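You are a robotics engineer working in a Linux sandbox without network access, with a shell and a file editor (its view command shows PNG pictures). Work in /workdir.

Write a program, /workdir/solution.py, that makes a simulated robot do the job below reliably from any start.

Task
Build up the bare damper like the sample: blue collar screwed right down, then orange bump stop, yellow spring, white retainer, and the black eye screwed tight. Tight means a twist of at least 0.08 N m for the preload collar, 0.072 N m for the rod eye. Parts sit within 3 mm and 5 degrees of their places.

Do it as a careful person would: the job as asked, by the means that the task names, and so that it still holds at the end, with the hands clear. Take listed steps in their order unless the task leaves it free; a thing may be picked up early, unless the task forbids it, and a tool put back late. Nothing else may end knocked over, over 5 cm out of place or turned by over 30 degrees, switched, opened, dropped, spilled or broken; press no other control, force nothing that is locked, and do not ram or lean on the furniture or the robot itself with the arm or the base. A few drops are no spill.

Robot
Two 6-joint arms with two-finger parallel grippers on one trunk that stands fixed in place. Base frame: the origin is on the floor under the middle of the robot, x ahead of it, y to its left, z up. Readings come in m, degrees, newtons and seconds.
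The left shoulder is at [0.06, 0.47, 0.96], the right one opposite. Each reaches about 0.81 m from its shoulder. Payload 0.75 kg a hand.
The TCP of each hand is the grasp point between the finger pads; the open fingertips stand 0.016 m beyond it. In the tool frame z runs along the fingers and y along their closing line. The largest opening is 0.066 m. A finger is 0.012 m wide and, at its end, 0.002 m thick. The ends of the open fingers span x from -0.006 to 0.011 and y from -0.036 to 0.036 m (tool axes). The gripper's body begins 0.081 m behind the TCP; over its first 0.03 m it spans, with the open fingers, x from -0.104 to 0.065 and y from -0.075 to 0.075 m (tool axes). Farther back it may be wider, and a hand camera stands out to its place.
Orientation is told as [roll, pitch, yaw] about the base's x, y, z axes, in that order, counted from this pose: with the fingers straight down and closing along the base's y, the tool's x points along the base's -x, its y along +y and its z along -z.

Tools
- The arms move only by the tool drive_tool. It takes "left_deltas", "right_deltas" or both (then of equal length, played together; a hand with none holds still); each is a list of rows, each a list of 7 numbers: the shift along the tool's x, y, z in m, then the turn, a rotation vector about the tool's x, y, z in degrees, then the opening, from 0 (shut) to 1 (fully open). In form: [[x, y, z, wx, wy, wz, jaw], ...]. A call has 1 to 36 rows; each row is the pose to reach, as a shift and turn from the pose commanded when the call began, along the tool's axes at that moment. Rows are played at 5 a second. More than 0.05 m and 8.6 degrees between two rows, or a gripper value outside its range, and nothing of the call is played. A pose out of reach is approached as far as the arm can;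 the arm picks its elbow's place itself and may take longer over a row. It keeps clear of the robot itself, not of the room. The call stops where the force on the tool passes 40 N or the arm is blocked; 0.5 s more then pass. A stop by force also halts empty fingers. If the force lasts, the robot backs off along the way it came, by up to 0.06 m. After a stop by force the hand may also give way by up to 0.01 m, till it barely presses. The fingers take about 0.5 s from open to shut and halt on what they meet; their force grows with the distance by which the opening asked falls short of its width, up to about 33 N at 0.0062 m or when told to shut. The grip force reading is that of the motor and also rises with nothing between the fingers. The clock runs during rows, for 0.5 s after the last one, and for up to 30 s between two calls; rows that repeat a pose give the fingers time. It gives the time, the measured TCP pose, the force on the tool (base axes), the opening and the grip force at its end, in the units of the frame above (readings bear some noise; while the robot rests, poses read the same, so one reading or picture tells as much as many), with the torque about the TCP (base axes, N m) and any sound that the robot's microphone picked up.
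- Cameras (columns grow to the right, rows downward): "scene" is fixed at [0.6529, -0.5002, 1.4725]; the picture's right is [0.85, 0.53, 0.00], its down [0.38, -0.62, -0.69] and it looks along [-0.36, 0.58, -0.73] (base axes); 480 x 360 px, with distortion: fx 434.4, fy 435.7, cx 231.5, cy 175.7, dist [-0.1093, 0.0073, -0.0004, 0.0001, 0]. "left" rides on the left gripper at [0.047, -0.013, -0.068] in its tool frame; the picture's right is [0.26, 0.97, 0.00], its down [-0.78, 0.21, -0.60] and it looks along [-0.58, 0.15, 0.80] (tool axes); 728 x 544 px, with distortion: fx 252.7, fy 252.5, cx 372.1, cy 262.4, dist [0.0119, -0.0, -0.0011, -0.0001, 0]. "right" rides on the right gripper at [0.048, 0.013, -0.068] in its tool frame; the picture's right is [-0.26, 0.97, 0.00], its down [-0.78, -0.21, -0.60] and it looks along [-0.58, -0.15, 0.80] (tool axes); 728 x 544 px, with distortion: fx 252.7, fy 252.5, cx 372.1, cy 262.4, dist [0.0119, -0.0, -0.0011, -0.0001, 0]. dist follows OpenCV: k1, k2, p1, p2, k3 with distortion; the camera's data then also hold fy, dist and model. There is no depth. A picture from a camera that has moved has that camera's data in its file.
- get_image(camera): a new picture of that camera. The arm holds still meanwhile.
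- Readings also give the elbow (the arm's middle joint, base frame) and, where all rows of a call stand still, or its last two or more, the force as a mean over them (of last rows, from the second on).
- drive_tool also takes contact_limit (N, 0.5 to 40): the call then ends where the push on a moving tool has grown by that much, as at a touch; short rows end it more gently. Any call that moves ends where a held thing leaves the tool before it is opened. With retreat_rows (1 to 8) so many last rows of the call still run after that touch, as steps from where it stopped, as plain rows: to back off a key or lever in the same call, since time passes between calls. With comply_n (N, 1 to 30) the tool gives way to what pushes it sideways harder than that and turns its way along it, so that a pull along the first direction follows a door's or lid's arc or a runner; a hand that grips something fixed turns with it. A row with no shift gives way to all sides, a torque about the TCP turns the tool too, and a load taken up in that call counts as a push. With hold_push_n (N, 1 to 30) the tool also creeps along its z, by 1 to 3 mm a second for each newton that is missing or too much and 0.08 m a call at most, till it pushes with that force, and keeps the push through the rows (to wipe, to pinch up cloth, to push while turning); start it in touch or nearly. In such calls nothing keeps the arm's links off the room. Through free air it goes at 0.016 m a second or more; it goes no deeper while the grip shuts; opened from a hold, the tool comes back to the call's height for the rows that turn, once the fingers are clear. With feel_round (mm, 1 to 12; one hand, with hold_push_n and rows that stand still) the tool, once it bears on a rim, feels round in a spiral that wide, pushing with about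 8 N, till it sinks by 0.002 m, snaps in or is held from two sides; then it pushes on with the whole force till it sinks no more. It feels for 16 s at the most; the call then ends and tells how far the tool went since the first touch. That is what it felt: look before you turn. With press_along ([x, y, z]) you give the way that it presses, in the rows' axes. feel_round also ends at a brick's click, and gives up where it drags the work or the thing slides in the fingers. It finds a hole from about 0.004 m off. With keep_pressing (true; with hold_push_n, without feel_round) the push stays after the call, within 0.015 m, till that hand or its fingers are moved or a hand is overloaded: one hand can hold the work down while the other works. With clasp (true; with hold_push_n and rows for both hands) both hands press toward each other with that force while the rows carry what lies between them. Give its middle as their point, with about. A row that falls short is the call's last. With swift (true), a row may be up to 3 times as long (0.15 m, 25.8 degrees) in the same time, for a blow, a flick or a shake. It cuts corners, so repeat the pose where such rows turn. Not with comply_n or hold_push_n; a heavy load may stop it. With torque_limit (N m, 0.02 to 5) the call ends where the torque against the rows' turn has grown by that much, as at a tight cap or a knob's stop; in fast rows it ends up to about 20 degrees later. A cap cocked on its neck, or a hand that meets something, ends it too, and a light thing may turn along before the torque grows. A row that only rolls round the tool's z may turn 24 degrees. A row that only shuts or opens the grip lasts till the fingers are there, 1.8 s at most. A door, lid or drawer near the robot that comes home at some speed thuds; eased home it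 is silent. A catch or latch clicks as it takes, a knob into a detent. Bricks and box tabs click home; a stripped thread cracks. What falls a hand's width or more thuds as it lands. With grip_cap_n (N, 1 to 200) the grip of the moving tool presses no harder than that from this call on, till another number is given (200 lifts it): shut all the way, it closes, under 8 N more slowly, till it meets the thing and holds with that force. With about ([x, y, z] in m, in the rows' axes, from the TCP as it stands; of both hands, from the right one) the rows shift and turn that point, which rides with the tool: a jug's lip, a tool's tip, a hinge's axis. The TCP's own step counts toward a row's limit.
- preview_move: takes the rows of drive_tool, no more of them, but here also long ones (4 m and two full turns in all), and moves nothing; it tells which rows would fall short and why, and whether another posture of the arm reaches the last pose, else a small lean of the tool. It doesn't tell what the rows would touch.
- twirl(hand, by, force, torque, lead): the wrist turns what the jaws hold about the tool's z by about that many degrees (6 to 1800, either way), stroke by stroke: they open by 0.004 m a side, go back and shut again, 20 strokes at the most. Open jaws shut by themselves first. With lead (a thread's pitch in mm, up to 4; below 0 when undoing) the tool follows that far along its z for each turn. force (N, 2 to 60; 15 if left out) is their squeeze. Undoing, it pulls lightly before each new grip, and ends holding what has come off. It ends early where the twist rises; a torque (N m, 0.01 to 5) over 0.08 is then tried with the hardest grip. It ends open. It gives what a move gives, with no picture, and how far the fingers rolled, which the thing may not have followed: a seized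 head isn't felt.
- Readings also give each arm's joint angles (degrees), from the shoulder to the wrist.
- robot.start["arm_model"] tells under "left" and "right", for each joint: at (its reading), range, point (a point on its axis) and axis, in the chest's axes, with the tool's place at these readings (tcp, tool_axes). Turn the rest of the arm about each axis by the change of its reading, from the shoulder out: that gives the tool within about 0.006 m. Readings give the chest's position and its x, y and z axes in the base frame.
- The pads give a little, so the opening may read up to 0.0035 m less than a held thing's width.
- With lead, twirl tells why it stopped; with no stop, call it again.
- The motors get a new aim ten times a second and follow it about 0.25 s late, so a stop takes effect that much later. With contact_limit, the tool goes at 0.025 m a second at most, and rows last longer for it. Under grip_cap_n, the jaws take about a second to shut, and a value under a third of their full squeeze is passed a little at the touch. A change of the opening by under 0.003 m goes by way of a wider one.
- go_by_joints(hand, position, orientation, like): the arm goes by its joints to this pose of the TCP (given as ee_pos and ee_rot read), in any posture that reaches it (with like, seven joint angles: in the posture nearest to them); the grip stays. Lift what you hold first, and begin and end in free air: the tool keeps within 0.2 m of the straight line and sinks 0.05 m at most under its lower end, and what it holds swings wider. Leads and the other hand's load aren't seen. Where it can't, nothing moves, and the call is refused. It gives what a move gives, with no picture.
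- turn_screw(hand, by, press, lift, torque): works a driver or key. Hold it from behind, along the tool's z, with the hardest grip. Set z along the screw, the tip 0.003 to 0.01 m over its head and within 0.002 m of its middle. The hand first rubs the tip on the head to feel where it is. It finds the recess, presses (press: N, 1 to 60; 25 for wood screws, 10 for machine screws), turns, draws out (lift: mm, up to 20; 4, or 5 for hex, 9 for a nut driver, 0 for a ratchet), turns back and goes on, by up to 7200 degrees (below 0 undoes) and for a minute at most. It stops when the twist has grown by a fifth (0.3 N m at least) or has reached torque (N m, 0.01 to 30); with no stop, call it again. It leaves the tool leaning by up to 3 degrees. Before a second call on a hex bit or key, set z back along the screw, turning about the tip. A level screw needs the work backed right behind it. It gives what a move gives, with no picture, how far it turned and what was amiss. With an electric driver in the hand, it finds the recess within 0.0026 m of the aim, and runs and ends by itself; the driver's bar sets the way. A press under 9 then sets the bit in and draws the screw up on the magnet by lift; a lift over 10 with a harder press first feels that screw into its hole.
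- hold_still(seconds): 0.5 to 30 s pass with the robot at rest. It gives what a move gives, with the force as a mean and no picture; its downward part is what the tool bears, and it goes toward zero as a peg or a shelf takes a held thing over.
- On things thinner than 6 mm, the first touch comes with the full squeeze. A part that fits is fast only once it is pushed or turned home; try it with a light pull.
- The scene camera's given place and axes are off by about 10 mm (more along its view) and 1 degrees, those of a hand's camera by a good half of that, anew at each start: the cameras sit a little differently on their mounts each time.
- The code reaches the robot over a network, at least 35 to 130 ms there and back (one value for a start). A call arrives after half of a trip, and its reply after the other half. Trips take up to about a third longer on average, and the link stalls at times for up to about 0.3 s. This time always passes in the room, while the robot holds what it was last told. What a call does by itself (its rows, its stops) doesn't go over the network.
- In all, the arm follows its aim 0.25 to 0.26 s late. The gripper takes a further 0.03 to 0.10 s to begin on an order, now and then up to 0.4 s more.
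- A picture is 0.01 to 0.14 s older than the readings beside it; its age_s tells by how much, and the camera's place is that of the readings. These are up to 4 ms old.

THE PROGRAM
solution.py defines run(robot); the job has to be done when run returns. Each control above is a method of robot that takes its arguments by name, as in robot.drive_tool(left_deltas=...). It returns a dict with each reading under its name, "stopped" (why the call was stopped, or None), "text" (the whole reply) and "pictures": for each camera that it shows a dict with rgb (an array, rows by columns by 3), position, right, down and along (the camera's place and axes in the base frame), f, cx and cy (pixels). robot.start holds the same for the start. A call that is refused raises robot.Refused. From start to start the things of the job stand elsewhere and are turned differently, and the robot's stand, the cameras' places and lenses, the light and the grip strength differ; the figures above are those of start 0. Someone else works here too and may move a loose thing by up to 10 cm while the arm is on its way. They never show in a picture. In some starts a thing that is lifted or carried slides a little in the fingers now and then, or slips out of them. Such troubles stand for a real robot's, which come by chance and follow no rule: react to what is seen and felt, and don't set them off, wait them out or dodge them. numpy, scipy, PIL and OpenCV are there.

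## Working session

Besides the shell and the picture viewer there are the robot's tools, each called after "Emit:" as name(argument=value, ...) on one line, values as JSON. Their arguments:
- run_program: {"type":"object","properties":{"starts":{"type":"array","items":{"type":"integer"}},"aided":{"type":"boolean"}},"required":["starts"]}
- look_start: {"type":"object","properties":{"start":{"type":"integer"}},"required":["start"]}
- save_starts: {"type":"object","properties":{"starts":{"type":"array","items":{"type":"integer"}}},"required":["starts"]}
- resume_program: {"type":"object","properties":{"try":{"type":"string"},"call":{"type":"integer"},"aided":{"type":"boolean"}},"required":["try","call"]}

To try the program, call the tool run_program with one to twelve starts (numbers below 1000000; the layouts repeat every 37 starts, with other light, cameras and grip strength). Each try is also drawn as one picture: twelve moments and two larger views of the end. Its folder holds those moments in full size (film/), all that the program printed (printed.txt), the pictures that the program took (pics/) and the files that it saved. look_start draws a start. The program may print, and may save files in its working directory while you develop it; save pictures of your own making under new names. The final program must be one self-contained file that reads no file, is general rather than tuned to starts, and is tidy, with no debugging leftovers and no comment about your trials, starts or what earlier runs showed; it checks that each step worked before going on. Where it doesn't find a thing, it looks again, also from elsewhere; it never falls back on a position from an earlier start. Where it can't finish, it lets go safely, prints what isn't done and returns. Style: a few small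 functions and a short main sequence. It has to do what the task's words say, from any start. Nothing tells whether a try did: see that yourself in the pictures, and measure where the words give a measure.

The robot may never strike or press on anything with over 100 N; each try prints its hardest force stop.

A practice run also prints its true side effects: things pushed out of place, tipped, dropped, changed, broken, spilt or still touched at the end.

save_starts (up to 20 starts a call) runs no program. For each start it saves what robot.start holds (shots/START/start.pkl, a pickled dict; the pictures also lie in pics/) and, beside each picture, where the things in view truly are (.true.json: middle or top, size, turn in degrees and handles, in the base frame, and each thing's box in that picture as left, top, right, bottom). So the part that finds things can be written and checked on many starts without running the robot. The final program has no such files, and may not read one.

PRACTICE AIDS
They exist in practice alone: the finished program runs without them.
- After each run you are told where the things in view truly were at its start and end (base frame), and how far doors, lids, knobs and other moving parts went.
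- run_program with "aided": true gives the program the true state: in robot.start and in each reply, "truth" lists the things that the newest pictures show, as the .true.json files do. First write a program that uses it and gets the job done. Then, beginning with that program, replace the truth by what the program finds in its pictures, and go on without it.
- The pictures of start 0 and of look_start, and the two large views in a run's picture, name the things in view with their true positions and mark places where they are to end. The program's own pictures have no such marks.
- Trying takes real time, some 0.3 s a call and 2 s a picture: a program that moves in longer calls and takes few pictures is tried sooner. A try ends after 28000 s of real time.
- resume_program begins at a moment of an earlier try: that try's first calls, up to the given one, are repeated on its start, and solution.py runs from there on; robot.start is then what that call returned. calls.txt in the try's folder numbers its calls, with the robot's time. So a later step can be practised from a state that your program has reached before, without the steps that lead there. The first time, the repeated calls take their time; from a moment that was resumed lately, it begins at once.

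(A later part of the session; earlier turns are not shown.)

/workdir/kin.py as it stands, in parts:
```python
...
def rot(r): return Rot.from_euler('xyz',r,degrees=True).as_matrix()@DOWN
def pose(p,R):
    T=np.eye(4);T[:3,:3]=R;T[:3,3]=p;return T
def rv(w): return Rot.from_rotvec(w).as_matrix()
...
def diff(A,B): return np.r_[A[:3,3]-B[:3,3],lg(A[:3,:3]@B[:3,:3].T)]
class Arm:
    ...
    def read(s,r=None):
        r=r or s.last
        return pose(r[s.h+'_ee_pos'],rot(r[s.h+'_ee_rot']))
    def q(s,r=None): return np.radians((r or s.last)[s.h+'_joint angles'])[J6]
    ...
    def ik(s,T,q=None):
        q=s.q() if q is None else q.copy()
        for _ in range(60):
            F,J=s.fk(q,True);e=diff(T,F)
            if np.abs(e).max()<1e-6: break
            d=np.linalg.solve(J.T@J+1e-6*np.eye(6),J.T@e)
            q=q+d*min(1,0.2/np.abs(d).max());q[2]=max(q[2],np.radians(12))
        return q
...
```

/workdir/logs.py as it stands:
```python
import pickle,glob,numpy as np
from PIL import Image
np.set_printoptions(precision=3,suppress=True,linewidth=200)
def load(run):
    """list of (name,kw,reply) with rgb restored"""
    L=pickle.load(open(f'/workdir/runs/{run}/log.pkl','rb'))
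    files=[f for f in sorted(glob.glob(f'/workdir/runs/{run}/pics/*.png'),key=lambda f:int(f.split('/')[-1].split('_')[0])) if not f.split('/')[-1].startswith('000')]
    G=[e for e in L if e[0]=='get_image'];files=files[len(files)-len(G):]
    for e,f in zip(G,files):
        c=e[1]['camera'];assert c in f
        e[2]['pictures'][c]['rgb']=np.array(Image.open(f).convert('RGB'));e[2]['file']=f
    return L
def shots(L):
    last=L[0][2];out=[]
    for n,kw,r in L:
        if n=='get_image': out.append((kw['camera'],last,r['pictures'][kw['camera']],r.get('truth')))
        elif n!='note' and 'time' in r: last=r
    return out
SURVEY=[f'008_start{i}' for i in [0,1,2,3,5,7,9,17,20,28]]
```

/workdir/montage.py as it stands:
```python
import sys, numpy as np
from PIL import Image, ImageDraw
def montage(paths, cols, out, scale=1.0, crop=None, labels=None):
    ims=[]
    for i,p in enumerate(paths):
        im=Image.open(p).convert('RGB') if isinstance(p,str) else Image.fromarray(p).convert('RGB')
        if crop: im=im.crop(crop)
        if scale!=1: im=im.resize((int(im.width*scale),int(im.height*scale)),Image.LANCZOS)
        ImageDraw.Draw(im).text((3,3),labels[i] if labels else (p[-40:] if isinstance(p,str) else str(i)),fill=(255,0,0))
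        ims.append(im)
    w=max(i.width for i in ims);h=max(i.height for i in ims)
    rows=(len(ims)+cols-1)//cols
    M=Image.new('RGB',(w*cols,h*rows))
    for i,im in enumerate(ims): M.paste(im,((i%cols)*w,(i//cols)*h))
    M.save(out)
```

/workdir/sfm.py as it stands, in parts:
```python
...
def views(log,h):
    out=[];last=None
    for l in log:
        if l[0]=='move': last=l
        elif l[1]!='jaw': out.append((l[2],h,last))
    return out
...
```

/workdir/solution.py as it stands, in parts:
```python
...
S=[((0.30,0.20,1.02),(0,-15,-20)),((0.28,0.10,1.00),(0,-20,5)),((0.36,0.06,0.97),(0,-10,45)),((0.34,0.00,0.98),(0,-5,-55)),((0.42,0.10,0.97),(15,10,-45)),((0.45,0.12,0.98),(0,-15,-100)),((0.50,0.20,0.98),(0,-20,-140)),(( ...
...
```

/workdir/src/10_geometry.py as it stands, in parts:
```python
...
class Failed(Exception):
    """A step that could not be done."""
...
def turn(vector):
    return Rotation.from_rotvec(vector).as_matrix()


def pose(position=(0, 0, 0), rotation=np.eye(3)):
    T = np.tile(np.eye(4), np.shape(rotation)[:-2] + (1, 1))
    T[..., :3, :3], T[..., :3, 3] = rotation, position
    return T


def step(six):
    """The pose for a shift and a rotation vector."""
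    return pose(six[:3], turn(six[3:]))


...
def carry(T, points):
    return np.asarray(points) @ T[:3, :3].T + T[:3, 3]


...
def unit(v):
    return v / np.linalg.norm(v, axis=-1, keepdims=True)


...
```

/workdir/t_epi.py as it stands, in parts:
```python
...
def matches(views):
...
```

View /workdir/view/m1.png

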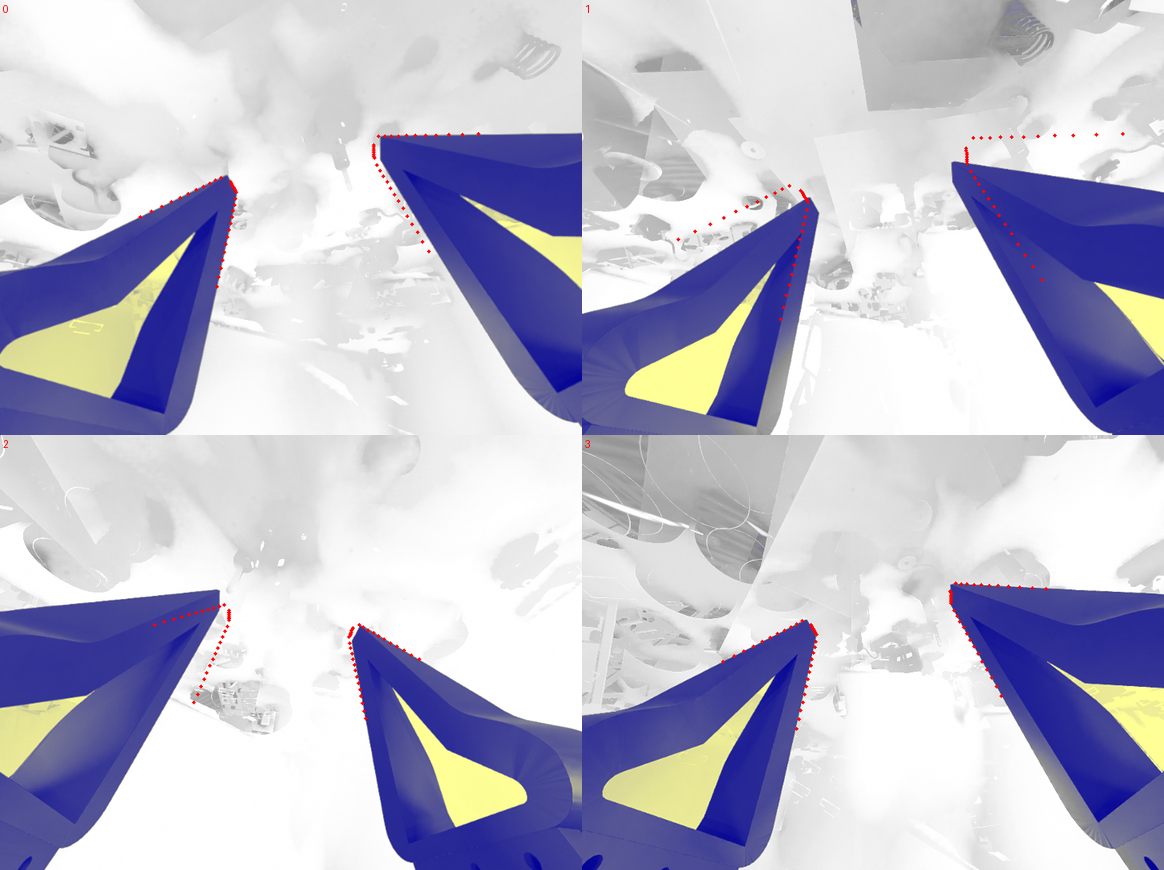

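```bash
cd /workdir; cat > t_lag.py <<'EOF'
import pickle,logs
from kin import *
for run in logs.SURVEY:
    L=pickle.load(open(f'runs/{run}/log.pkl','rb'));start=L[0][2]
    for h in ['right','left']:
        A=Arm(None,h,start);prev=A.read() if h=='right' else pose([0.25,0.40,1.05],rot([0,0,0]));lag=[];sg=[];F=[]
        for e0,e in zip(L,L[1:]):
            if e[0]=='note' and e[2][1]==h:
                T=e[2][2];r=e0[2];q=A.ik(A.read(r),A.q(r));qc=A.ik(T,q);d=diff(T,prev);qb=A.ik(pose(T[:3,3]-d[:3]*.1,rv(-d[3:]*.1)@T[:3,:3]),qc)
                lag.append(np.degrees(qc-q));sg.append(np.degrees(qc-qb));prev=T;F.append(r[h+'_ft_force'])
        lag=np.array(lag);sg=np.array(sg);o=[]
        for j in range(6):
            p=lag[sg[:,j]>.5,j];m=lag[sg[:,j]<-.5,j];o.append('%5.2f %5.2f (%.2f)'%(np.median(p) if len(p) else np.nan,np.median(m) if len(m) else np.nan,np.r_[p-p.mean() if len(p) else [],m-m.mean() if len(m) else []].std()))
        print(run[9:].ljust(3),h[0],' | '.join(o))
EOF
python t_lag.py
```

```text
0   r  0.10 -0.11 (0.11) |  0.40 -0.83 (0.20) |  0.40 -0.35 (0.49) |  0.02 -0.27 (0.18) |  0.05 -0.28 (0.30) |  0.26 -0.19 (0.24)
0   l  0.07 -0.06 (0.19) |  0.70 -0.80 (0.30) |  0.65 -0.42 (0.46) |  0.24 -0.19 (0.20) | -0.03 -0.45 (0.28) |  0.13 -0.31 (0.23)
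1   r  0.12 -0.10 (0.10) |  0.53 -1.03 (0.19) |  0.56 -0.32 (0.35) |  0.08 -0.38 (0.30) |  0.20 -0.41 (0.33) |  0.45 -0.42 (0.31)
1   l  0.07 -0.14 (0.21) |  0.79 -0.48 (0.30) |  0.15 -0.47 (0.51) |  0.21 -0.20 (0.32) |  0.27 -0.24 (0.23) | -0.07 -0.25 (0.50)
2   r  0.12 -0.03 (0.16) |  0.62 -0.90 (0.19) |  0.43 -0.49 (0.38) | -0.08 -0.47 (0.28) | -0.01 -0.45 (0.30) |  0.47 -0.29 (0.30)
2   l  0.16 -0.15 (0.09) |  0.40 -0.96 (0.18) |  0.49 -0.19 (0.21) |  0.22 -0.01 (0.15) | -0.05 -0.34 (0.14) |  0.10 -0.10 (0.13)
3   r  0.16 -0.19 (0.23) |  0.31 -0.81 (0.29) |  0.23 -0.26 (0.56) |  0.34 -0.10 (0.32) |  0.10 -0.29 (0.31) |  0.30 -0.18 (0.35)
3   l -0.10 -0.06 (0.15) |  0.81 -0.45 (0.26) |  0.45 -0.71 (0.48) |  0.03 -0.15 (0.19) |  0.50 -0.31 (0.37) |  0.22 -0.23 (0.19)
5   r  0.19 -0.05 (0.06) |  0.69 -0.64 (0.14) |  0.21 -0.43 (0.17) |  0.20 -0.19 (0.32) |  0.19 -0.11 (0.18) |  0.14 -0.11 (0.24)
5   l  0.14 -0.19 (0.20) |  0.56 -0.72 (0.16) |  0.18 -0.59 (0.32) |  0.34 -0.11 (0.45) |  0.27 -0.06 (0.29) |  0.03 -0.12 (0.48)
7   r  0.10 -0.01 (0.13) |  0.52 -0.65 (0.16) |  0.07 -0.13 (0.30) |  0.12 -0.45 (0.21) |  0.08 -0.13 (0.28) |  0.29 -0.14 (0.21)
7   l -0.08 -0.01 (0.10) |  0.70 -0.94 (0.31) |  0.45 -0.53 (0.56) |  0.08 -0.22 (0.21) |  0.26 -0.29 (0.25) |  0.03 -0.13 (0.18)
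9   r  0.05 -0.11 (0.10) |  0.61 -0.57 (0.12) |  0.04 -0.54 (0.30) |  0.13 -0.17 (0.23) |  0.20  0.08 (0.21) |  0.35 -0.17 (0.22)
9   l  0.11 -0.12 (0.10) |  0.23 -0.62 (0.19) |  0.21  0.29 (0.26) |  0.32 -0.21 (0.17) | -0.33 -0.61 (0.21) |  0.14 -0.15 (0.15)
17  r  0.34 -0.04 (0.23) |  0.61 -0.72 (0.24) |  0.59 -0.19 (0.55) |  0.12 -0.52 (0.66) |  0.02 -0.49 (0.35) |  0.41 -0.11 (0.60)
17  l -0.04 -0.11 (0.13) |  0.24 -1.18 (0.37) |  0.52  0.16 (0.72) |  0.27 -0.16 (0.24) | -0.37  0.06 (0.25) |  0.24 -0.20 (0.21)
20  r  0.19 -0.13 (0.11) |  0.17 -0.87 (0.25) |  0.38 -0.17 (0.29) |  0.30 -0.10 (0.20) | -0.10 -0.20 (0.21) |  0.19 -0.30 (0.23)
20  l  0.23  0.05 (0.11) |  0.85 -0.49 (0.31) |  0.11 -0.51 (0.36) | -0.27 -0.45 (0.38) |  0.06 -0.12 (0.27) |  0.29 -0.01 (0.39)
28  r  0.08 -0.04 (0.13) |  0.82 -0.67 (0.11) |  0.24 -0.62 (0.12) |  0.12 -0.40 (0.21) |  0.42 -0.44 (0.14) |  0.26 -0.21 (0.22)
28  l -0.10 -0.18 (0.05) |  0.05 -0.79 (0.35) |  0.12 -0.15 (0.79) |  0.69  0.32 (0.20) | -0.31  0.01 (0.39) | -0.26 -0.29 (0.19)
```

```bash
cd /workdir; cat > src/20_arm.py <<'EOF'


# ---------------------------------------------------------------- arms

JOINTS = [0, 1, 3, 4, 5, 6]
SLACK = deg([0.1, 0.7, 0.3, 0.15, 0.2, 0.2])    # how far a joint's aim must lead before it moves
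NUDGE = deg([0.03, 0.1, 0.06])                  # least change of aim for a joint that sticks


class Arm:
    """One arm: kinematics, the errors found in its readings, and friction-aware motion."""

    def __init__(self, robot, name):
        self.robot, self.name, self.side = robot, name, 1 if name == "left" else -1
        start = robot.start
        model = start["arm_model"][name]
        chest = pose(start["chest position"], np.array(start["chest axes"]).T)
        self.zero, self.limits = deg(model["at"])[JOINTS], deg(model["range"])[JOINTS]
        self.points = carry(chest, model["point"])[JOINTS]
        self.axes = unit(np.array(model["axis"])[JOINTS] @ chest[:3, :3].T)
        self.home = chest @ pose(model["tcp"], Rotation.from_matrix(np.array(model["tool_axes"]).T).as_matrix())
        self.errors = np.zeros(12)              # six joint offsets, then the camera's seat
        self.bias = np.zeros(6)                 # aim minus reading, midway through the friction
        self.outline = None
        self.read(start)
        self.aim, self.jaw = self.q.copy(), min(self.width, OPENING)

    def links(self, q):
        T = np.eye(4)
        for i in range(6):
            R = turn(np.multiply.outer(q[..., i] - self.zero[i], self.axes[i]))
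            T = T @ pose(self.points[i] - R @ self.points[i], R)
            yield T

    def fk(self, q):
        return list(self.links(q))[-1] @ self.home

    def jacobian(self, q):
        links = np.array(list(self.links(q)))
        axes = np.einsum("nij,nj->ni", links[:, :3, :3], self.axes)
        points = np.einsum("nij,nj->ni", links[:, :3, :3], self.points) + links[:, :3, 3]
        T = links[-1] @ self.home
        return T, np.c_[np.cross(axes, T[:3, 3] - points), axes].T

    def ik(self, T, seed):
        """The joint readings at which the tool truly has pose T."""
        q = seed + self.errors[:6]
        for _ in range(40):
            now, J = self.jacobian(q)
            error = gap(T, now)
            if abs(error).max() < 1e-5:
                break
            change = np.linalg.solve(J.T @ J + 1e-6 * np.eye(6), J.T @ error)
            q = q + change * min(1, 0.3 / abs(change).max())
            q[2] = max(q[2], deg(18))
        return q - self.errors[:6]

    def read(self, reply):
        """Takes in a reply; the tool's position sharpens the rounded joint angles."""
        q = deg(reply[self.name + "_joint angles"])[JOINTS]
        T, J = self.jacobian(q)
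        self.q = q + np.linalg.pinv(J[:3]) @ (reply[self.name + "_ee_pos"] - T[:3, 3])
        self.width, self.reply = reply[self.name + "_grip_width"], reply

    @property
    def tool(self):
        return self.fk(self.q + self.errors[:6])

    def drive(self, aims, jaw=None, learn=True, **options):
        """Plays joint aims as rows and keeps track of the friction."""
        self.jaw = self.jaw if jaw is None else float(np.clip(jaw, 0, OPENING))
        steps = inv(self.fk(self.aim)) @ self.fk(np.array(aims))
        turns = Rotation.from_matrix(steps[:, :3, :3]).as_rotvec(degrees=True)
        rows = np.c_[steps[:, :3, 3], turns, np.full(len(aims), self.jaw / OPENING)]
        before = self.q
        self.read(self.robot.drive_tool(**{self.name + "_deltas": rows.tolist()}, **options))
        self.aim = aims[-1].copy()
        lag, moved = self.aim - self.q, self.q - before
        if self.reply["stopped"] or "hold_push_n" in options:
            self.aim = self.q + self.bias
        elif learn:
            self.bias = np.where(abs(moved) > deg(0.08), lag - np.sign(moved) * SLACK,
                                 np.clip(self.bias, lag - SLACK, lag + SLACK))
        return self.reply

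    def follow(self, poses, jaw=None, rest=0, **options):
        """Leads the tool through true poses, each joint's aim ahead by its friction."""
        q, lead, aims = self.q, np.clip(self.aim - self.q - self.bias, -SLACK, SLACK), []
        for T in poses:
            last, q = q, self.ik(T, q)
            lead = np.clip(lead + 4 * (q - last), -SLACK, SLACK)
            aims.append(q + self.bias + lead)
        rows, last = [], self.aim
        for aim in aims:
            size = gap(self.fk(aim), self.fk(last))
            count = int(max(norm(size[:3]) / 0.045, norm(size[3:]) / deg(8))) + 1
            rows += list(np.linspace(last, aim, count + 1)[1:])
            last = aim
        rows += [last] * rest
        for i in range(0, len(rows), 36):
            if self.drive(rows[i:i + 36], jaw, **options)["stopped"]:
                break
        return self.reply

    def move(self, T, pace=0.03, **options):
        """Goes straight to a true pose, by at most `pace` metres a row, easing in and out."""
        start = self.tool
        way = gap(T, start)
        count = int(1.5 * max(norm(way[:3]) / pace, norm(way[3:]) / deg(8))) + 1
        shares = (1 - np.cos(np.linspace(0, np.pi, count + 1)[1:])) / 2
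        return self.follow([pose(start[:3, 3] + s * way[:3], turn(s * way[3:]) @ start[:3, :3]) for s in shares],
                           **options)

    def settle(self, place, point=(0, 0, 0), within=(0.0005, 0.001), tries=12):
        """Brings a point of the tool to a place, sideways and in height, by the three smooth big joints."""
        for _ in range(tries):
            T, J = self.jacobian(self.q + self.errors[:6])
            error = place - carry(T, point)
            if norm(error[:2]) < within[0] and abs(error[2]) < within[1]:
                return True
            J = J[:3, :3] + np.cross(J[3:, :3].T, T[:3, :3] @ point).T
            change = np.linalg.solve(J, error)
            needed = norm(J * change / np.c_[[within[0], within[0], within[1]]], axis=0) > 0.35
            aim, way = self.aim.copy(), np.sign(change)
            wanted = (self.q + self.bias)[:3] + change + way * SLACK[:3] - aim[:3]
            aim[:3] += needed * way * np.maximum(way * wanted, NUDGE)
            self.drive(list(np.linspace(self.aim, aim, 3)[1:]) + [aim])
        return False

    def grip(self, jaw, **options):
        return self.drive([self.aim] * 3, jaw, learn=False, **options)
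EOF
cat > src/30_view.py <<'EOF'


# ---------------------------------------------------------------- pictures

# Finger outline as the hand's camera sees it (mm, tool axes, y from the pad): outer edge, tip, back edge.
FINGER = np.array([[17.5, 13.2, -20], [9.4, -0.2, 16], [7, -0.2, 16], [-1.1, -0.2, 16], [-15.5, 3.8, -25]]) / 1000


class View:
    """A picture from a hand's camera, placed by the arm's present calibration."""

    def __init__(self, arm, picture=None):
        picture = picture or arm.robot.get_image(camera=arm.name)["pictures"][arm.name]
        axes = Rotation.from_matrix(np.array([picture["right"], picture["down"], picture["along"]]).T)
        self.arm, self.q, self.width = arm, arm.q, arm.width
        self.seat = inv(arm.fk(arm.q)) @ pose(picture["position"], axes.as_matrix())
        self.focus, self.centre = np.array([picture["f"], picture["fy"]]), np.array([picture["cx"], picture["cy"]])
        self.dist = np.array(picture["dist"], float)
        self.rgb = np.asarray(picture["rgb"], np.float32)
        bright = self.rgb[:self.rgb.shape[0] // 2].reshape(-1, 3)
        self.white = np.median(bright[bright[:, 2] >= np.percentile(bright[:, 2], 60)], axis=0)
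        self.colour = self.rgb / self.white

    @property
    def tool(self):
        return self.arm.fk(self.q + self.arm.errors[:6])

    @property
    def mount(self):
        return self.seat @ step(self.arm.errors[6:])

    @property
    def camera(self):
        return self.tool @ self.mount

    def pixels(self, points, camera=None):
        """Where points show; `camera` is the camera's pose in their frame (the base frame if left out)."""
        p = carry(inv(self.camera if camera is None else camera), points)
        x, y = np.moveaxis(p[..., :2] / np.maximum(p[..., 2:], 0.004), -1, 0)
        k1, k2, p1, p2, _ = self.dist
        r2 = np.minimum(x * x + y * y, 4)
        radial = 1 + k1 * r2 + k2 * r2 * r2
        bend = np.stack([2 * p1 * x * y + p2 * (r2 + 2 * x * x), p1 * (r2 + 2 * y * y) + 2 * p2 * x * y], -1)
        return (np.stack([x, y], -1) * radial[..., None] + bend * (r2 < 4)[..., None]) * self.focus + self.centre

    def rays(self, pixels):
        """Unit rays, in the camera's axes, through pixels."""
        flat = cv2.undistortPoints(((pixels - self.centre) / self.focus).reshape(-1, 1, 2), np.eye(3), self.dist)
        return unit(np.c_[flat[:, 0], np.ones(len(flat))])

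    def free(self):
        """True where no finger covers the picture."""
        mask = np.ones(self.rgb.shape[:2], np.uint8)
        tip = np.array([[x, y, 0.0165] for x in (-0.002, 0.009) for y in (-0.0005, 0.002)])
        far = np.array([[x, y, -0.02] for x in (-0.015, 0.02) for y in (0, 0.014)])
        for side in (1, -1):
            near, back = (self.pixels((p + [0, self.width / 2, 0]) * [1, side, 1], self.mount) for p in (tip, far))
            hull = cv2.convexHull(np.r_[near, near + 10 * (back - near)].round().astype(np.int32))
            cv2.fillConvexPoly(mask, hull, 0)
        return cv2.erode(mask, np.ones((3, 3))) > 0


def sample(image, pixels, outside=np.nan):
    """Interpolated values of an image at an array of pixels."""
    flat = np.asarray(pixels, np.float32).reshape(pixels.shape[0], -1, 2)
    values = cv2.remap(image.astype(np.float32), flat, None, cv2.INTER_LINEAR, borderValue=(outside,) * 4)
    return values.reshape(pixels.shape[:-1] + image.shape[2:])


def top_view(views, grid, height):
    """The median colour, over the views, of a grid of places at one height over the table."""
    points, layers = np.dstack([grid, np.full(grid.shape[:2], TABLE + height)]), []
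    for view in views:
        layer = sample(np.where(view.free()[..., None], view.colour, np.nan), view.pixels(points))
        layer[norm(points - view.camera[:3, 3], axis=-1) > 0.5] = np.nan
        layers.append(layer)
    layers = np.sort(layers, axis=0)
    count = np.isfinite(layers).sum(axis=0, keepdims=True)
    return np.nan_to_num(np.take_along_axis(layers, count // 2 % len(views), axis=0)[0])


def circle(radius, height, angles):
    """Points and tangents of a level circle."""
    c, s = np.cos(angles), np.sin(angles)
    return np.c_[radius * c, radius * s, height + 0 * c, -s, c, 0 * c]


def segment(a, b, count):
    """Points and tangents of a straight edge, its ends left out."""
    return np.c_[np.linspace(a, b, count + 2)[1:-1], np.tile(unit(np.subtract(b, a)), (count, 1))]


def flanks(radius, low, high, eye, count):
    """The two outlines of an upright cylinder; seen from the eye, each runs with the cylinder on its left."""
    edges = []
    for side in (1, -1):
        angle = np.arctan2(eye[1], eye[0]) + side * np.arccos(min(1, radius / norm(eye[:2])))
        x, y = radius * np.cos(angle), radius * np.sin(angle)
        edges.append(segment(*[(x, y, low), (x, y, high)][::side], count))
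    return np.vstack(edges)


def hidden(points, eye, cylinders):
    """True for points that one of the upright cylinders (radius, low, high) hides from the eye."""
    way, covered = eye - points, np.zeros(len(points), bool)
    nearest = -(points[:, :2] * way[:, :2]).sum(1) / (way[:, :2] ** 2).sum(1)
    for radius, low, high in cylinders:
        first, last = np.clip(np.sort([(z - points[:, 2]) / way[:, 2] for z in (low, high)], axis=0), 0, 1)
        closest = points[:, :2] + way[:, :2] * np.clip(nearest, first, last)[:, None]
        covered |= (last - first > 0.002) & (norm(closest, axis=1) < radius - 0.0002)
    return covered


def find_edges(view, camera, edges, reach, image, free):
    """Seeks the strongest edge across each model edge. Gives rows of point, pixel, normal and weight."""
    pixels = view.pixels(edges[:, :3], camera)
    along = unit(view.pixels(edges[:, :3] + 1e-4 * edges[:, 3:], camera) - pixels + 1e-9)
    normals = along[:, ::-1] * [-1, 1]
    offsets = np.arange(-reach - 1.5, reach + 1.6, 0.25)
    probes = pixels[:, None] + offsets[:, None] * normals[:, None]
    profile = np.mean([sample(image, probes + k * along[:, None], 0) for k in (-1, 0, 1)], axis=0)
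    slope = 4 * ndimage.gaussian_filter1d(profile, 2.5, axis=1, order=1)
    slope = norm(slope, axis=2) / 3 ** 0.5 if slope.ndim == 3 else -slope
    peaks = (slope[:, 1:-1] >= slope[:, :-2]) & (slope[:, 1:-1] > slope[:, 2:])
    best = (peaks * slope[:, 1:-1] * np.exp(-(offsets[1:-1] / reach) ** 2)).argmax(axis=1) + 1
    a, b, c = (slope[np.arange(len(best)), best + k] for k in (-1, 0, 1))
    shift = offsets[best] + 0.125 * (a - c) / np.minimum(a - 2 * b + c, -1e-9)
    found = pixels + shift[:, None] * normals
    good = (b > 0.015) & (abs(shift) < reach) & (np.minimum(sample(free, found, 0), sample(free, pixels, 0)) > 0.99)
    return np.c_[edges[:, :3], found, normals, np.minimum(b / 0.1, 1)][good]


def misfit(view, camera, found):
    """How far, in pixels, the model's edge points lie across the edges that were found for them."""
    return ((view.pixels(found[:, :3], camera) - found[:, 3:5]) * found[:, 5:7]).sum(axis=1)


def soften(residuals, scale):
    """Residuals whose squares grow ever more slowly beyond `scale`."""
    return np.sign(residuals) * np.sqrt(np.log1p((residuals / scale) ** 2))
EOF
cat > src/40_calibration.py <<'EOF'


# ---------------------------------------------------------------- the stands, and calibration on them

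PLATE = np.array([0.028, 0.036, 0.007])         # half sides and thickness
SCREWS = [(x, y, 0.008) for x in (-0.02, 0.02) for y in (-0.028, 0.028)]
BLOCK, CAP, THREAD = (0.022, 0.007, 0.024), (0.0125, 0.024, 0.035), (0.0105, 0.035, 0.0515)
BODY, ROD = (0.0102, 0.0515, 0.0865), (0.0026, 0.0865, 0.1325)
BUILT = (0.017, 0.035, 0.155)                   # all that a finished damper carries
SPREAD = np.r_[deg([1.5, 1, 1, 3, 2, 3]), [0.007] * 3, deg([0.7] * 3)]


def stand_edges(eye, cover):
    """The edges of a stand that show from the eye; `cover` lists cylinders that hide its column."""
    corners = PLATE[:2] * np.array([(1, 1), (-1, 1), (-1, -1), (1, -1)])
    edges = []
    for a, b in zip(corners, np.roll(corners, -1, axis=0)):
        height = 0 if (eye[:2] - a) @ (a + b) > 0 else PLATE[2]
        edges.append(segment((*a, height), (*b, height), 12))
    edges += [circle(0.0038, 0, np.arange(6) * np.pi / 3) + [*screw, 0, 0, 0] for screw in SCREWS]
    edges += [flanks(*CAP, eye, 2), flanks(*THREAD, eye, 4), flanks(*BODY[:2], BODY[2] - 0.002, eye, 10),
              flanks(*ROD, eye, 12)]
    edges = np.vstack(edges)
    column = [(r + 0.002, low, high) for r, low, high in (BLOCK, CAP, THREAD, BODY, ROD)]
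    flat = edges[:, 2] < 0.01
    return edges[~(flat & hidden(edges[:, :3], eye, column) | hidden(edges[:, :3], eye, [BODY, *cover]))]


def finger_outline(views):
    """Signed distance, on a threefold grid, from the open fingers: they stay dark while the scene changes."""
    brightest = np.max([view.colour.mean(axis=2) for view in views], axis=0)
    labels, _ = ndimage.label(cv2.resize(brightest, None, fx=3, fy=3, interpolation=cv2.INTER_CUBIC) > 0.62)
    scene = (labels == np.bincount(labels[labels > 0]).argmax()).astype(np.uint8)
    outside, inside = (cv2.distanceTransform(m, cv2.DIST_L2, cv2.DIST_MASK_PRECISE) for m in (scene, 1 - scene))
    return (outside - inside) / 3


def finger_misfit(view):
    points = np.vstack([segment(FINGER[i], FINGER[i + 1], 10)[:, :3] for i in (0, 2, 3)]) + [0, OPENING / 2, 0]
    pixels = view.pixels(np.r_[points, points * [1, -1, 1]], view.mount) * 3 + 1
    return ndimage.map_coordinates(view.arm.outline, pixels.T[::-1], order=1, mode="nearest")


def match_features(views):
    """Rows of two view numbers and the two rays of a feature that both views show."""
    sift = cv2.SIFT_create(1000, contrastThreshold=0.02, enable_precise_upscale=True)
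    features, rows = [], []
    for view in views:
        mask = (view.arm.outline[1::3, 1::3] > 6).astype(np.uint8)
        points, looks = sift.detectAndCompute(view.rgb.mean(axis=2).astype(np.uint8), mask)
        features.append((view.rays(np.array([p.pt for p in points])), np.sqrt(looks / looks.sum(1, keepdims=True))))
    for i, j in itertools.combinations(range(len(views)), 2):
        distance = 1 - features[i][1] @ features[j][1].T
        best, two = distance.argmin(axis=1), np.partition(distance, 1, axis=1)
        good = (two[:, 0] < 0.6 * two[:, 1]) & (distance.argmin(axis=0)[best] == np.arange(len(best)))
        rows.append(np.c_[np.tile([i, j], (good.sum(), 1)), features[i][0][good], features[j][0][best[good]]])
    return np.vstack(rows)


def feature_misfit(cameras, matches):
    """How far, in about pixels, the two rays of each match pass each other."""
    A, B = cameras[matches[:, 0].astype(int)], cameras[matches[:, 1].astype(int)]
    a, b = (np.einsum("nij,nj->ni", C[:, :3, :3], ray) for C, ray in ((A, matches[:, 2:5]), (B, matches[:, 5:8])))
    across_a, across_b = (np.cross(A[:, :3, 3] - B[:, :3, 3], ray) for ray in (a, b))
    return 250 * (across_a * b).sum(axis=1) / np.sqrt((across_a ** 2 + across_b ** 2).sum(axis=1))


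class Calibration:
    """Finds both arms' errors and the two stands from fingers, matched features and the stands' edges."""

    def __init__(self, arms, views):
        self.arms, self.views, self.first = arms, list(views), {view.arm: view for view in views}
        self.stands, self.covers, self.edges = np.zeros((0, 3)), [], []
        for arm in arms:
            arm.outline = finger_outline([view for view in views if view.arm is arm])
        self.matches = np.zeros((0, 8))
        for scale in (30, 5):
            self.adjust(scale)
        self.matches = match_features(views)
        for scale in (10, 4, 1.5, 0.5):
            self.adjust(scale)
        self.matches = self.matches[abs(feature_misfit(self.cameras(), self.matches)) < 3]

    def stand(self, number):
        x, y, yaw = self.stands[number]
        return pose((x, y, TABLE), turn(yaw * UP))

    def cameras(self):
        cameras = np.empty((len(self.views), 4, 4))
        for arm in self.arms:
            own = [i for i, view in enumerate(self.views) if view.arm is arm]
            tools = arm.fk(np.array([self.views[i].q for i in own]) + arm.errors[:6])
            cameras[own] = tools @ np.array([self.views[i].seat for i in own]) @ step(arm.errors[6:])
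        return cameras

    def adjust(self, scale):
        def residuals(x):
            self.arms[0].errors, self.arms[1].errors, self.stands = x[:12], x[12:24], x[24:].reshape(-1, 3)
            cameras, stands = self.cameras(), [inv(self.stand(k)) for k in range(len(self.stands))]
            terms = [x[:24] / spread[:24], 0.7 * soften(feature_misfit(cameras, self.matches), scale)]
            terms += [soften(finger_misfit(view), scale) * max(1, scale / 2) for view in self.first.values()]
            terms += [soften(misfit(self.views[i], stands[k] @ cameras[i], found), scale) * found[:, 7]
                      for i, k, found in self.edges]
            return np.concatenate(terms)

        spread = np.r_[SPREAD, SPREAD, np.tile([0.003, 0.003, 0.03], len(self.stands))]
        start = np.r_[self.arms[0].errors, self.arms[1].errors, self.stands.ravel()]
        residuals(least_squares(residuals, start, x_scale=spread, max_nfev=12, ftol=1e-3).x)

    def measure(self, i, reach):
        view = self.views[i]
        for k, cover in enumerate(self.covers):
            camera = inv(self.stand(k)) @ view.camera
            if norm(camera[:3, 3]) < 0.4:
                found = find_edges(view, camera, stand_edges(camera[:3, 3], cover), reach, view.colour, view.free())
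                if len(found) > 15:
                    yield i, k, found

    def place_stands(self, damper, sample):
        self.stands, self.covers = np.array([damper, sample]), [[], [BUILT]]
        for reach in (5, 3, 2, 1.5):
            self.edges = [e for i in range(len(self.views)) for e in self.measure(i, reach)]
            self.adjust(reach / 4)


def band(size, inner, outer, yaw=None):
    """An averaging kernel between two circles (radii in mm) or, given a yaw, two outlines of the plate."""
    x, y = np.mgrid[-size:size + 1, -size:size + 1]
    distance = np.hypot(x, y)
    if yaw is not None:
        distance = np.maximum(abs(x * np.cos(yaw) + y * np.sin(yaw)) - 1000 * PLATE[0],
                              abs(y * np.cos(yaw) - x * np.sin(yaw)) - 1000 * PLATE[1])
    kernel = ((distance >= inner) & (distance <= outer)).astype(np.float32)
    return kernel / kernel.sum()


def find_stands(views, grid, top):
    """Place and yaw of the bare damper's stand and of the sample's: dark plates, the sample's under yellow."""
    dark, yaws = np.clip((0.7 - top.max(axis=2)) / 0.2, 0, 1), deg(np.arange(0, 180, 3))
    scores = np.array([cv2.filter2D(dark, -1, band(56, -7, -1, yaw) - band(56, 2, 7, yaw)) for yaw in yaws])
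    best, stands = scores.max(axis=0), []
    for _ in range(2):
        i, j = np.unravel_index(best.argmax(), best.shape)
        if best[i, j] < 0.7:
            raise Failed("the damper and the sample were not both found")
        stands.append([*grid[i, j], yaws[scores[:, i, j].argmax()]])
        best[norm(grid - grid[i, j], axis=2) < 0.05] = 0

    def yellowness(stand):
        patch = np.mgrid[-0.012:0.013:0.001, -0.012:0.013:0.001].T + stand[:2]
        colour = top_view(views, patch, 0.08)
        return np.mean(colour[..., 1] - colour[..., 2])

    return sorted(stands, key=yellowness)
EOF
cat > lib.py <<'EOF'
import glob
for _f in sorted(glob.glob('/workdir/src/*.py')): exec(compile(open(_f).read(),_f,'exec'))
np.set_printoptions(precision=3,suppress=True,linewidth=200)
EOF
cat > off.py <<'EOF'
from lib import *
import logs,time,pickle,sys
from montage import montage
class Fake:
    def __init__(s,start): s.start=start
def replay(run):
    L=logs.load(run);R=Fake(L[0][2]);arms=[Arm(R,'right'),Arm(R,'left')];vs=[]
    for h,r,p,t in logs.shots(L):
        a=arms[h=='left'];a.read(r);v=View(a,p);v.truth=t;vs.append(v)
    return L,arms,vs
def u8(im): return (np.clip(im*215,0,255)).astype(np.uint8)
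def show(view,pts,sc=5,box=None,pad=12,cols=((255,0,0),(0,255,0),(0,255,255))):
    if box is None:
        al=np.vstack(pts);lo=al.min(0)-pad;hi=al.max(0)+pad;box=(max(0,int(lo[0])),max(0,int(lo[1])),min(728,int(hi[0])),min(544,int(hi[1])))
    im=cv2.resize(view.rgb[box[1]:box[3],box[0]:box[2]].astype(np.uint8),None,fx=sc,fy=sc,interpolation=cv2.INTER_CUBIC)
    for P,c in zip(pts,cols):
        for u in P: cv2.circle(im,tuple(((u+.5-box[:2])*sc-.5).round().astype(int).tolist()),1,c,-1)
    return im
def pe(e): return f'{np.degrees(e[:6]).round(2)} {(e[6:9]*1000).round(1)} {np.degrees(e[9:]).round(2)}'
EOF
cat > t_cal.py <<'EOF'
from off import *
G=np.moveaxis(np.mgrid[.18:.66:.001,-.42:.40:.001],0,-1);out={}
for run in logs.SURVEY:
    L,arms,vs=replay(run);t0=time.time()
    C=Calibration(arms,vs);t1=time.time();e0=[a.errors.copy() for a in arms]
    top=top_view(vs,G,.006);st=find_stands(vs,G,top);t2=time.time()
    C.place_stands(*st)
    print(run,len(C.matches),'t',np.round([t1-t0,t2-t1,time.time()-t2],1),np.round(st,3).ravel(),'->',C.stands.round(4).ravel(),'edge med',np.median(abs(np.concatenate([misfit(C.views[i],inv(C.stand(k))@C.views[i].camera,f) for i,k,f in C.edges]))).round(2),'feat',np.median(abs(feature_misfit(C.cameras(),C.matches))).round(2))
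    for a,e in zip(arms,e0): print('    ',pe(a.errors),'| d',np.degrees(a.errors-e)[:6].round(2),'fing',finger_misfit(C.first[a]).std().round(2))
    out[run]=([a.errors for a in arms],C.stands,C.matches,C.edges)
pickle.dump(out,open('cal.pkl','wb'))
EOF
python t_cal.py
```

```text
008_start0 2235 t [2.8 1.8 1.5] [ 0.47  -0.002  0.785  0.61  -0.107  0.785] -> [ 0.474 -0.003  0.786  0.615 -0.108  0.79 ] edge med 0.34 feat 0.29
     [ 0.82 -0.07  0.22 -2.    0.05  2.59] [ 9.5 -1.9 -0.1] [ 0.09  0.02 -0.04] | d [ 0.06 -0.25 -0.02 -0.1   0.09 -0.03] fing 0.49
     [ 1.53 -0.01  0.15 -4.22  0.19 -0.39] [-2.2 -3.6 -1.1] [ 0.16  0.63 -0.25] | d [ 0.07 -0.15 -0.21 -0.12  0.2  -0.26] fing 0.68
008_start1 1498 t [2.7 1.8 1.6] [ 0.438 -0.037  0.052  0.464 -0.215  0.   ] -> [ 0.436 -0.037  0.009  0.463 -0.212  0.012] edge med 0.31 feat 0.38
     [ 1.71  0.12  0.09 -3.26 -2.57 -1.58] [ 0.2 -4.1  4.7] [-0.41 -0.3  -0.08] | d [ 0.63  0.49  0.06 -0.37 -0.44  0.22] fing 0.66
     [ 1.1   0.46 -0.91 -3.79  1.32 -3.22] [ -3.2  -2.6 -10.7] [ 0.2   0.13 -0.09] | d [ 0.14  0.21 -0.88  0.26  0.73  0.28] fing 0.52
008_start2 2041 t [2.7 1.7 1.6] [ 0.485  0.003  3.089  0.507 -0.171  3.089] -> [ 0.485  0.004  3.13   0.509 -0.171  3.129] edge med 0.27 feat 0.23
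     [-0.61 -0.18  0.4  -0.66  0.97  1.74] [0.5 0.5 2. ] [-0.25 -0.63  0.55] | d [ 0.06  0.07  0.07 -0.09 -0.08 -0.33] fing 1.8
     [-1.55 -0.55  0.48  5.43 -1.35  1.35] [ 1.6  4.5 -3.1] [-0.81  0.11  0.43] | d [-0.08 -0.37  0.45  0.08 -0.15  0.01] fing 0.46
008_start3 2054 t [2.2 1.9 1.4] [ 0.435 -0.095  3.089  0.457 -0.268  0.052] -> [ 0.436 -0.095  3.126  0.459 -0.271 -0.011] edge med 0.35 feat 0.28
     [-1.57 -0.35  0.14  2.21  1.48  1.04] [-3.1  4.9  7.1] [-0.1   0.12  0.04] | d [-0.01 -0.2   0.13 -0.06 -0.01  0.12] fing 0.49
     [-0.16 -0.16  0.08  2.01 -2.    1.53] [-2.6  5.5 -5.7] [ 0.02  0.24 -0.48] | d [-0.02 -0.07  0.11 -0.05 -0.06 -0.14] fing 0.47
008_start5 1894 t [2.6 1.9 1.1] [ 0.435 -0.087  0.052  0.461 -0.261  0.052] -> [ 0.434 -0.088  0.005  0.461 -0.263  0.007] edge med 0.27 feat 0.24
     [ 0.72 -0.08 -0.   -0.83 -0.17  0.5 ] [2.1 1.2 3.7] [-0.27  0.3  -0.32] | d [ 0.01  0.05  0.09 -0.01 -0.07  0.07] fing 0.45
     [-1.2  -0.54  0.51  2.06  1.07 -2.21] [-3.8  0.1 10.7] [0.4  0.09 0.01] | d [-0.08 -0.07  0.15  0.09 -0.06 -0.02] fing 0.53
008_start7 1586 t [2.6 1.8 1.3] [ 0.437  0.008  0.     0.461 -0.167  0.   ] -> [ 0.436  0.008 -0.006  0.46  -0.167 -0.004] edge med 0.29 feat 0.28
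     [-1.12 -0.25 -0.05  1.95  0.95 -1.32] [-7.9  1.5  1.7] [ 0.1   0.05 -0.2 ] | d [-0.03  0.2  -0.06  0.04  0.05  0.27] fing 0.45
     [-0.42 -0.34  0.18  1.48 -0.54 -2.11] [ 0.2 -2.6  4.4] [-0.38 -0.42 -0.5 ] | d [ 0.01 -0.    0.32  0.06 -0.25  0.12] fing 0.62
008_start9 1498 t [2.5 1.9 1. ] [ 0.487 -0.04   0.     0.512 -0.215  0.   ] -> [ 0.487 -0.041 -0.003  0.512 -0.216 -0.001] edge med 0.25 feat 0.31
     [-1.03 -0.3   0.16  2.06  0.17 -0.08] [-0.1  4.  10.5] [-0.38 -0.25  0.69] | d [-0.17  0.11  0.17  0.02 -0.12  0.02] fing 0.62
     [-1.32 -0.34  0.22  3.16 -0.18 -1.82] [ 1.   2.1 -1.8] [-0.11  0.46 -0.75] | d [-0.06 -0.11  0.37  0.05 -0.29 -0.02] fing 0.37
008_start17 1729 t [2.2 1.5 1.2] [ 0.478  0.061  0.785  0.616 -0.046  0.785] -> [ 0.481  0.062  0.767  0.621 -0.046  0.769] edge med 0.3 feat 0.36
     [ 0.19  0.32 -0.36 -2.66  1.23 -2.58] [-0.4 -3.1  2. ] [ 0.07 -0.19  0.69] | d [ 0.    0.08 -0.25 -0.11 -0.08  0.08] fing 0.46
     [ 1.67  0.46 -0.61 -2.45 -2.09 -5.96] [ 1.  -6.9 -3. ] [-0.31 -0.03 -0.61] | d [ 0.02 -0.02 -0.16 -0.25  0.06 -0.42] fing 0.61
008_start20 1777 t [2.4 1.9 1.4] [ 0.433 -0.137  0.     0.458 -0.31   0.052] -> [ 0.434 -0.138  0.005  0.46  -0.313  0.006] edge med 0.28 feat 0.25
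     [ 0.96  0.17 -0.12 -1.5  -0.55  0.39] [ 0.5  0.2 -8.4] [ 0.17 -0.47  0.89] | d [ 0.07 -0.16  0.02 -0.01  0.11 -0.22] fing 0.47
     [ 1.2   0.68 -0.74 -3.76  1.08  1.41] [-4.6 -0.5  3.8] [-0.58 -0.34 -0.43] | d [ 0.13  0.06 -0.33 -0.01  0.25  0.2 ] fing 0.51
008_start28 1963 t [2.5 1.9 1.3] [ 0.436  0.062  0.     0.461 -0.112  0.   ] -> [ 0.436  0.063  0.002  0.462 -0.112  0.003] edge med 0.26 feat 0.22
     [-0.24  0.04 -0.26  1.39 -0.25 -1.6 ] [0.2 2.4 1.3] [ 0.73  0.22 -0.03] | d [-0.03 -0.03 -0.08  0.12  0.16  0.15] fing 0.44
     [ 1.03 -0.2   0.44 -3.27 -0.77  2.07] [ 2.4 -0.8 -0.1] [-0.09  0.62 -0.45] | d [ 0.09  0.01  0.06 -0.   -0.05  0.04] fing 0.45
```

```bash
cd /workdir; cat > t_ext.py <<'EOF'
from off import *
O=pickle.load(open('cal.pkl','rb'))
def grav(arm,q):
    Ls=list(arm.links(q));ax=[T[:3,:3]@a for T,a in zip(Ls,arm.axes)];pt=[carry(T,p) for T,p in zip(Ls,arm.points)];F=Ls[-1]@arm.home
    ms=[(1,.8,(pt[1]+pt[2])/2),(2,.3,(pt[2]+pt[3])/2),(3,.4,(pt[3]+pt[4])/2),(4,.1,pt[5]),(5,.6,carry(F,[-.005,0,-.11]))]
    return np.array([sum(m*ax[j]@np.cross(c-pt[j],[0,0,-9.81]) for k,m,c in ms if k>=j) for j in range(6)])
for run in logs.SURVEY:
    L,arms,vs=replay(run);E,S,M,ED=O[run]
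    for a in arms: a.outline=finger_outline([v for v in vs if v.arm is a])
    side=np.array([v.arm is arms[1] for v in vs])*1;Q=np.array([v.q for v in vs]);G=np.array([grav(v.arm,v.q) for v in vs]);D=np.sign(np.diff(Q,axis=0,prepend=Q[:1]))
    def res(x,use):
        st=x[:6].reshape(2,3);y=x[6:].reshape(2,-1);C=np.empty((len(vs),4,4));k=12;ex={};o=[]
        for u,n in use: ex[u]=y[:,k:k+n];k+=n
        for s,a in enumerate(arms):
            a.errors=y[s,:12];i=side==s;q=Q[i]+y[s,:6]
            if 'flex' in ex: q=q+G[i]*ex['flex'][s]*[0,.002,.004,.02,.02,0]
            if 'play' in ex: q=q+np.tanh(G[i]/.02)*np.r_[0,0,0,ex['play'][s]]*.01
            if 'dir' in ex: q=q+D[i]*ex['dir'][s]*.005
            if 'gain' in ex: q=q+(Q[i]-Q[i].mean(0))*ex['gain'][s]*.01
            C[i]=a.fk(q)@np.array([v.seat for v in vs if v.arm is a])@step(y[s,6:12])
            if 'base' in ex: B=pose(a.points[1]);C[i]=B@step(np.r_[ex['base'][s]*.004,0,0,0])@inv(B)@C[i]
            if 'tilt' in ex: B=pose(a.points[1]);C[i]=B@step(np.r_[0,0,0,ex['tilt'][s]*.005,0])@inv(B)@C[i]
            o+=[y[s,:12]/SPREAD,y[s,12:],soften(finger_misfit(vs[8*s]),.4)]
        T=[inv(pose((a,b,TABLE),turn(c*UP))) for a,b,c in st]
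        return np.concatenate(o+[.7*soften(feature_misfit(C,M),.4)]+[soften(misfit(vs[i],T[k]@C[i],f),.4)*f[:,7] for i,k,f in ED])
    line=run
    for use in [[],[('base',3)],[('tilt',2)],[('flex',6)],[('play',3)],[('dir',6)],[('gain',6)]]:
        n=sum(k for _,k in use);p=np.r_[[.003,.003,.03]*2,np.tile(np.r_[SPREAD,np.ones(n)],2)];x=np.r_[S.ravel(),np.c_[E,np.zeros((2,n))].ravel()]
        r=least_squares(res,x,args=(use,),x_scale=p,max_nfev=10,ftol=1e-4)
        if not use: c0=r.cost
        print(run,use,round(r.cost-c0*bool(use)),r.x[:3].round(4),r.x[6:].reshape(2,-1)[:,12:].round(1).ravel())
EOF
python t_ext.py | awk 'NR<=49'
```

```text
008_start0 [] 827 [ 0.474 -0.003  0.786] []
008_start0 [('base', 3)] -45 [ 0.475 -0.002  0.787] [ 0.1  0.2  1.  -0.1 -0.2  1.1]
008_start0 [('tilt', 2)] -56 [ 0.476 -0.003  0.787] [-0.3 -1.6 -0.3 -1.7]
008_start0 [('flex', 6)] -22 [ 0.475 -0.002  0.786] [-0.   0.   1.  -0.3  0.1  0.   0.   0.1  1.   0.1  0.3  0. ]
008_start0 [('play', 3)] -24 [ 0.475 -0.002  0.786] [-0.1  0.1  0.6  0.   0.1  0.4]
008_start0 [('dir', 6)] -32 [ 0.475 -0.002  0.787] [ 0.1  0.5  0.5  0.1 -0.1  0.1 -0.   0.1  0.1 -0.1 -0.  -0. ]
008_start0 [('gain', 6)] -56 [ 0.474 -0.003  0.786] [ 0.8  0.7  0.4  0.4  0.1  0.2  0.5  0.8  0.6 -0.   0.3 -0. ]
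008_start1 [] 808 [ 0.436 -0.038  0.008] []
008_start1 [('base', 3)] -75 [ 0.438 -0.037  0.006] [-0.1  0.7 -0.3  0.1 -0.7  0.3]
008_start1 [('tilt', 2)] -17 [ 0.436 -0.038  0.009] [-0.8 -0.1 -1.   0.7]
008_start1 [('flex', 6)] -22 [ 0.437 -0.038  0.007] [-0.  -0.2  0.2  0.1 -0.1 -0.  -0.  -0.5 -0.5 -0.  -0.2  0. ]
008_start1 [('play', 3)] -10 [ 0.436 -0.038  0.009] [ 0.  -0.  -0.   0.1 -0.   1. ]
008_start1 [('dir', 6)] -99 [ 0.435 -0.038  0.01 ] [ 0.1  0.1  0.   0.   0.1  0.1  0.1  0.8  1.1 -0.2  0.4  0.1]
008_start1 [('gain', 6)] -67 [ 0.436 -0.039  0.008] [ 0.4  0.4  0.3  0.1  0.1  0.  -0.2  1.1  1.4 -0.1  1.   0.2]
008_start2 [] 742 [0.486 0.004 3.13 ] []
008_start2 [('base', 3)] -30 [0.485 0.004 3.13 ] [-0.1 -0.4  0.4  0.1  0.4  0.4]
008_start2 [('tilt', 2)] -11 [0.486 0.004 3.13 ] [-0.3 -0.4  0.3 -0.3]
008_start2 [('flex', 6)] -22 [0.486 0.004 3.131] [-0.   0.2  0.1  0.   0.2 -0.  -0.   0.4 -0.8  0.   0.3  0. ]
008_start2 [('play', 3)] -20 [0.486 0.004 3.131] [ 0.   0.1  0.2 -0.   0.   0.7]
008_start2 [('dir', 6)] -37 [0.487 0.004 3.131] [ 0.1  0.  -0.1  0.1 -0.2  0.1  0.1  0.2  0.1 -0.  -0.1  0.2]
008_start2 [('gain', 6)] -66 [0.485 0.004 3.13 ] [ 0.6  0.7  0.4  0.1  0.1 -0.   0.7  0.7  0.2 -0.  -0.1  0.1]
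008_start3 [] 900 [ 0.436 -0.095  3.124] []
008_start3 [('base', 3)] -45 [ 0.435 -0.096  3.128] [ 0.2 -0.6 -0.2 -0.1  0.6  0.6]
008_start3 [('tilt', 2)] -23 [ 0.436 -0.095  3.124] [ 0.   1.   0.7 -0.6]
008_start3 [('flex', 6)] -25 [ 0.435 -0.095  3.124] [-0.   0.2  0.1  0.2  0.2  0.  -0.   0.2  0.7 -0.1  0.   0. ]
008_start3 [('play', 3)] -9 [ 0.436 -0.096  3.122] [ 0.   0.   0.2 -0.1  0.1 -0.2]
008_start3 [('dir', 6)] -94 [ 0.436 -0.096  3.123] [ 0.1  0.  -0.1  0.1  0.   0.2  0.1 -0.6 -0.8  0.1 -0.3  0.3]
008_start3 [('gain', 6)] -104 [ 0.435 -0.095  3.126] [ 0.9  0.5  0.2  0.2 -0.1  0.1  1.6  0.4 -0.1  0.  -0.3  0.2]
008_start5 [] 729 [ 0.434 -0.088  0.005] []
008_start5 [('base', 3)] -4 [ 0.434 -0.089  0.004] [-0.2 -0.1 -0.1  0.2  0.1 -0.4]
008_start5 [('tilt', 2)] -23 [ 0.434 -0.089  0.006] [-0.9  1.3 -0.4  0.4]
008_start5 [('flex', 6)] -13 [ 0.434 -0.088  0.004] [ 0.  -0.  -0.4  0.2 -0.   0.  -0.  -0.   0.6  0.1 -0.1  0. ]
008_start5 [('play', 3)] -30 [ 0.433 -0.089  0.003] [ 0.1 -0.1 -0.2  0.1  0.  -0.2]
008_start5 [('dir', 6)] -38 [ 0.434 -0.088  0.003] [ 0.1  0.1  0.1 -0.   0.2 -0.   0.  -0.4 -0.3  0.2  0.   0. ]
008_start5 [('gain', 6)] -56 [ 0.434 -0.089  0.004] [ 0.8  0.6  0.4  0.   0.2  0.1  0.5  0.1  0.1  0.  -0.1  0.1]
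008_start7 [] 787 [ 0.436  0.008 -0.007] []
008_start7 [('base', 3)] -33 [ 0.436  0.008 -0.006] [ 0.1 -0.2 -0.7 -0.1  0.3  0. ]
008_start7 [('tilt', 2)] -34 [ 0.435  0.007 -0.007] [-0.7  1.8 -0.2  0.6]
008_start7 [('flex', 6)] -23 [ 0.436  0.008 -0.007] [-0.  -0.1 -0.8  0.2  0.3 -0.  -0.   0.2 -0.7 -0.1  0.3  0. ]
008_start7 [('play', 3)] -10 [ 0.436  0.007 -0.007] [ 0.1  0.  -0.2 -0.   0.   0.6]
008_start7 [('dir', 6)] -29 [ 0.436  0.008 -0.008] [ 0.   0.   0.   0.   0.2 -0.1  0.1  0.1  0.1  0.1 -0.1  0.2]
008_start7 [('gain', 6)] -75 [ 0.437  0.009 -0.005] [ 0.5  0.4  0.3  0.1 -0.2 -0.1  0.8  0.5  0.2  0.1 -0.1  0.1]
008_start9 [] 673 [ 0.487 -0.041 -0.002] []
008_start9 [('base', 3)] -47 [ 0.486 -0.041 -0.001] [-0.  -0.6  0.2  0.   0.6 -0.5]
008_start9 [('tilt', 2)] -13 [ 0.487 -0.04  -0.002] [-0.3  1.1  0.1 -0.1]
008_start9 [('flex', 6)] -28 [ 0.487 -0.041 -0.002] [ 0.   0.2  0.2  0.2  0.2 -0.   0.   0.3 -0.4 -0.2  0.5  0. ]
008_start9 [('play', 3)] -10 [ 0.488 -0.041 -0.003] [ 0.   0.   0.5 -0.1  0.   0. ]
008_start9 [('dir', 6)] -50 [ 0.488 -0.04  -0.004] [ 0.1  0.1  0.  -0.  -0.   0.2  0.  -0.7 -0.9  0.3 -0.3  0.2]
008_start9 [('gain', 6)] -66 [ 0.487 -0.041 -0.002] [ 0.8  0.4  0.  -0.  -0.2  0.   0.7  0.2 -0.3  0.4 -0.6  0. ]
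```

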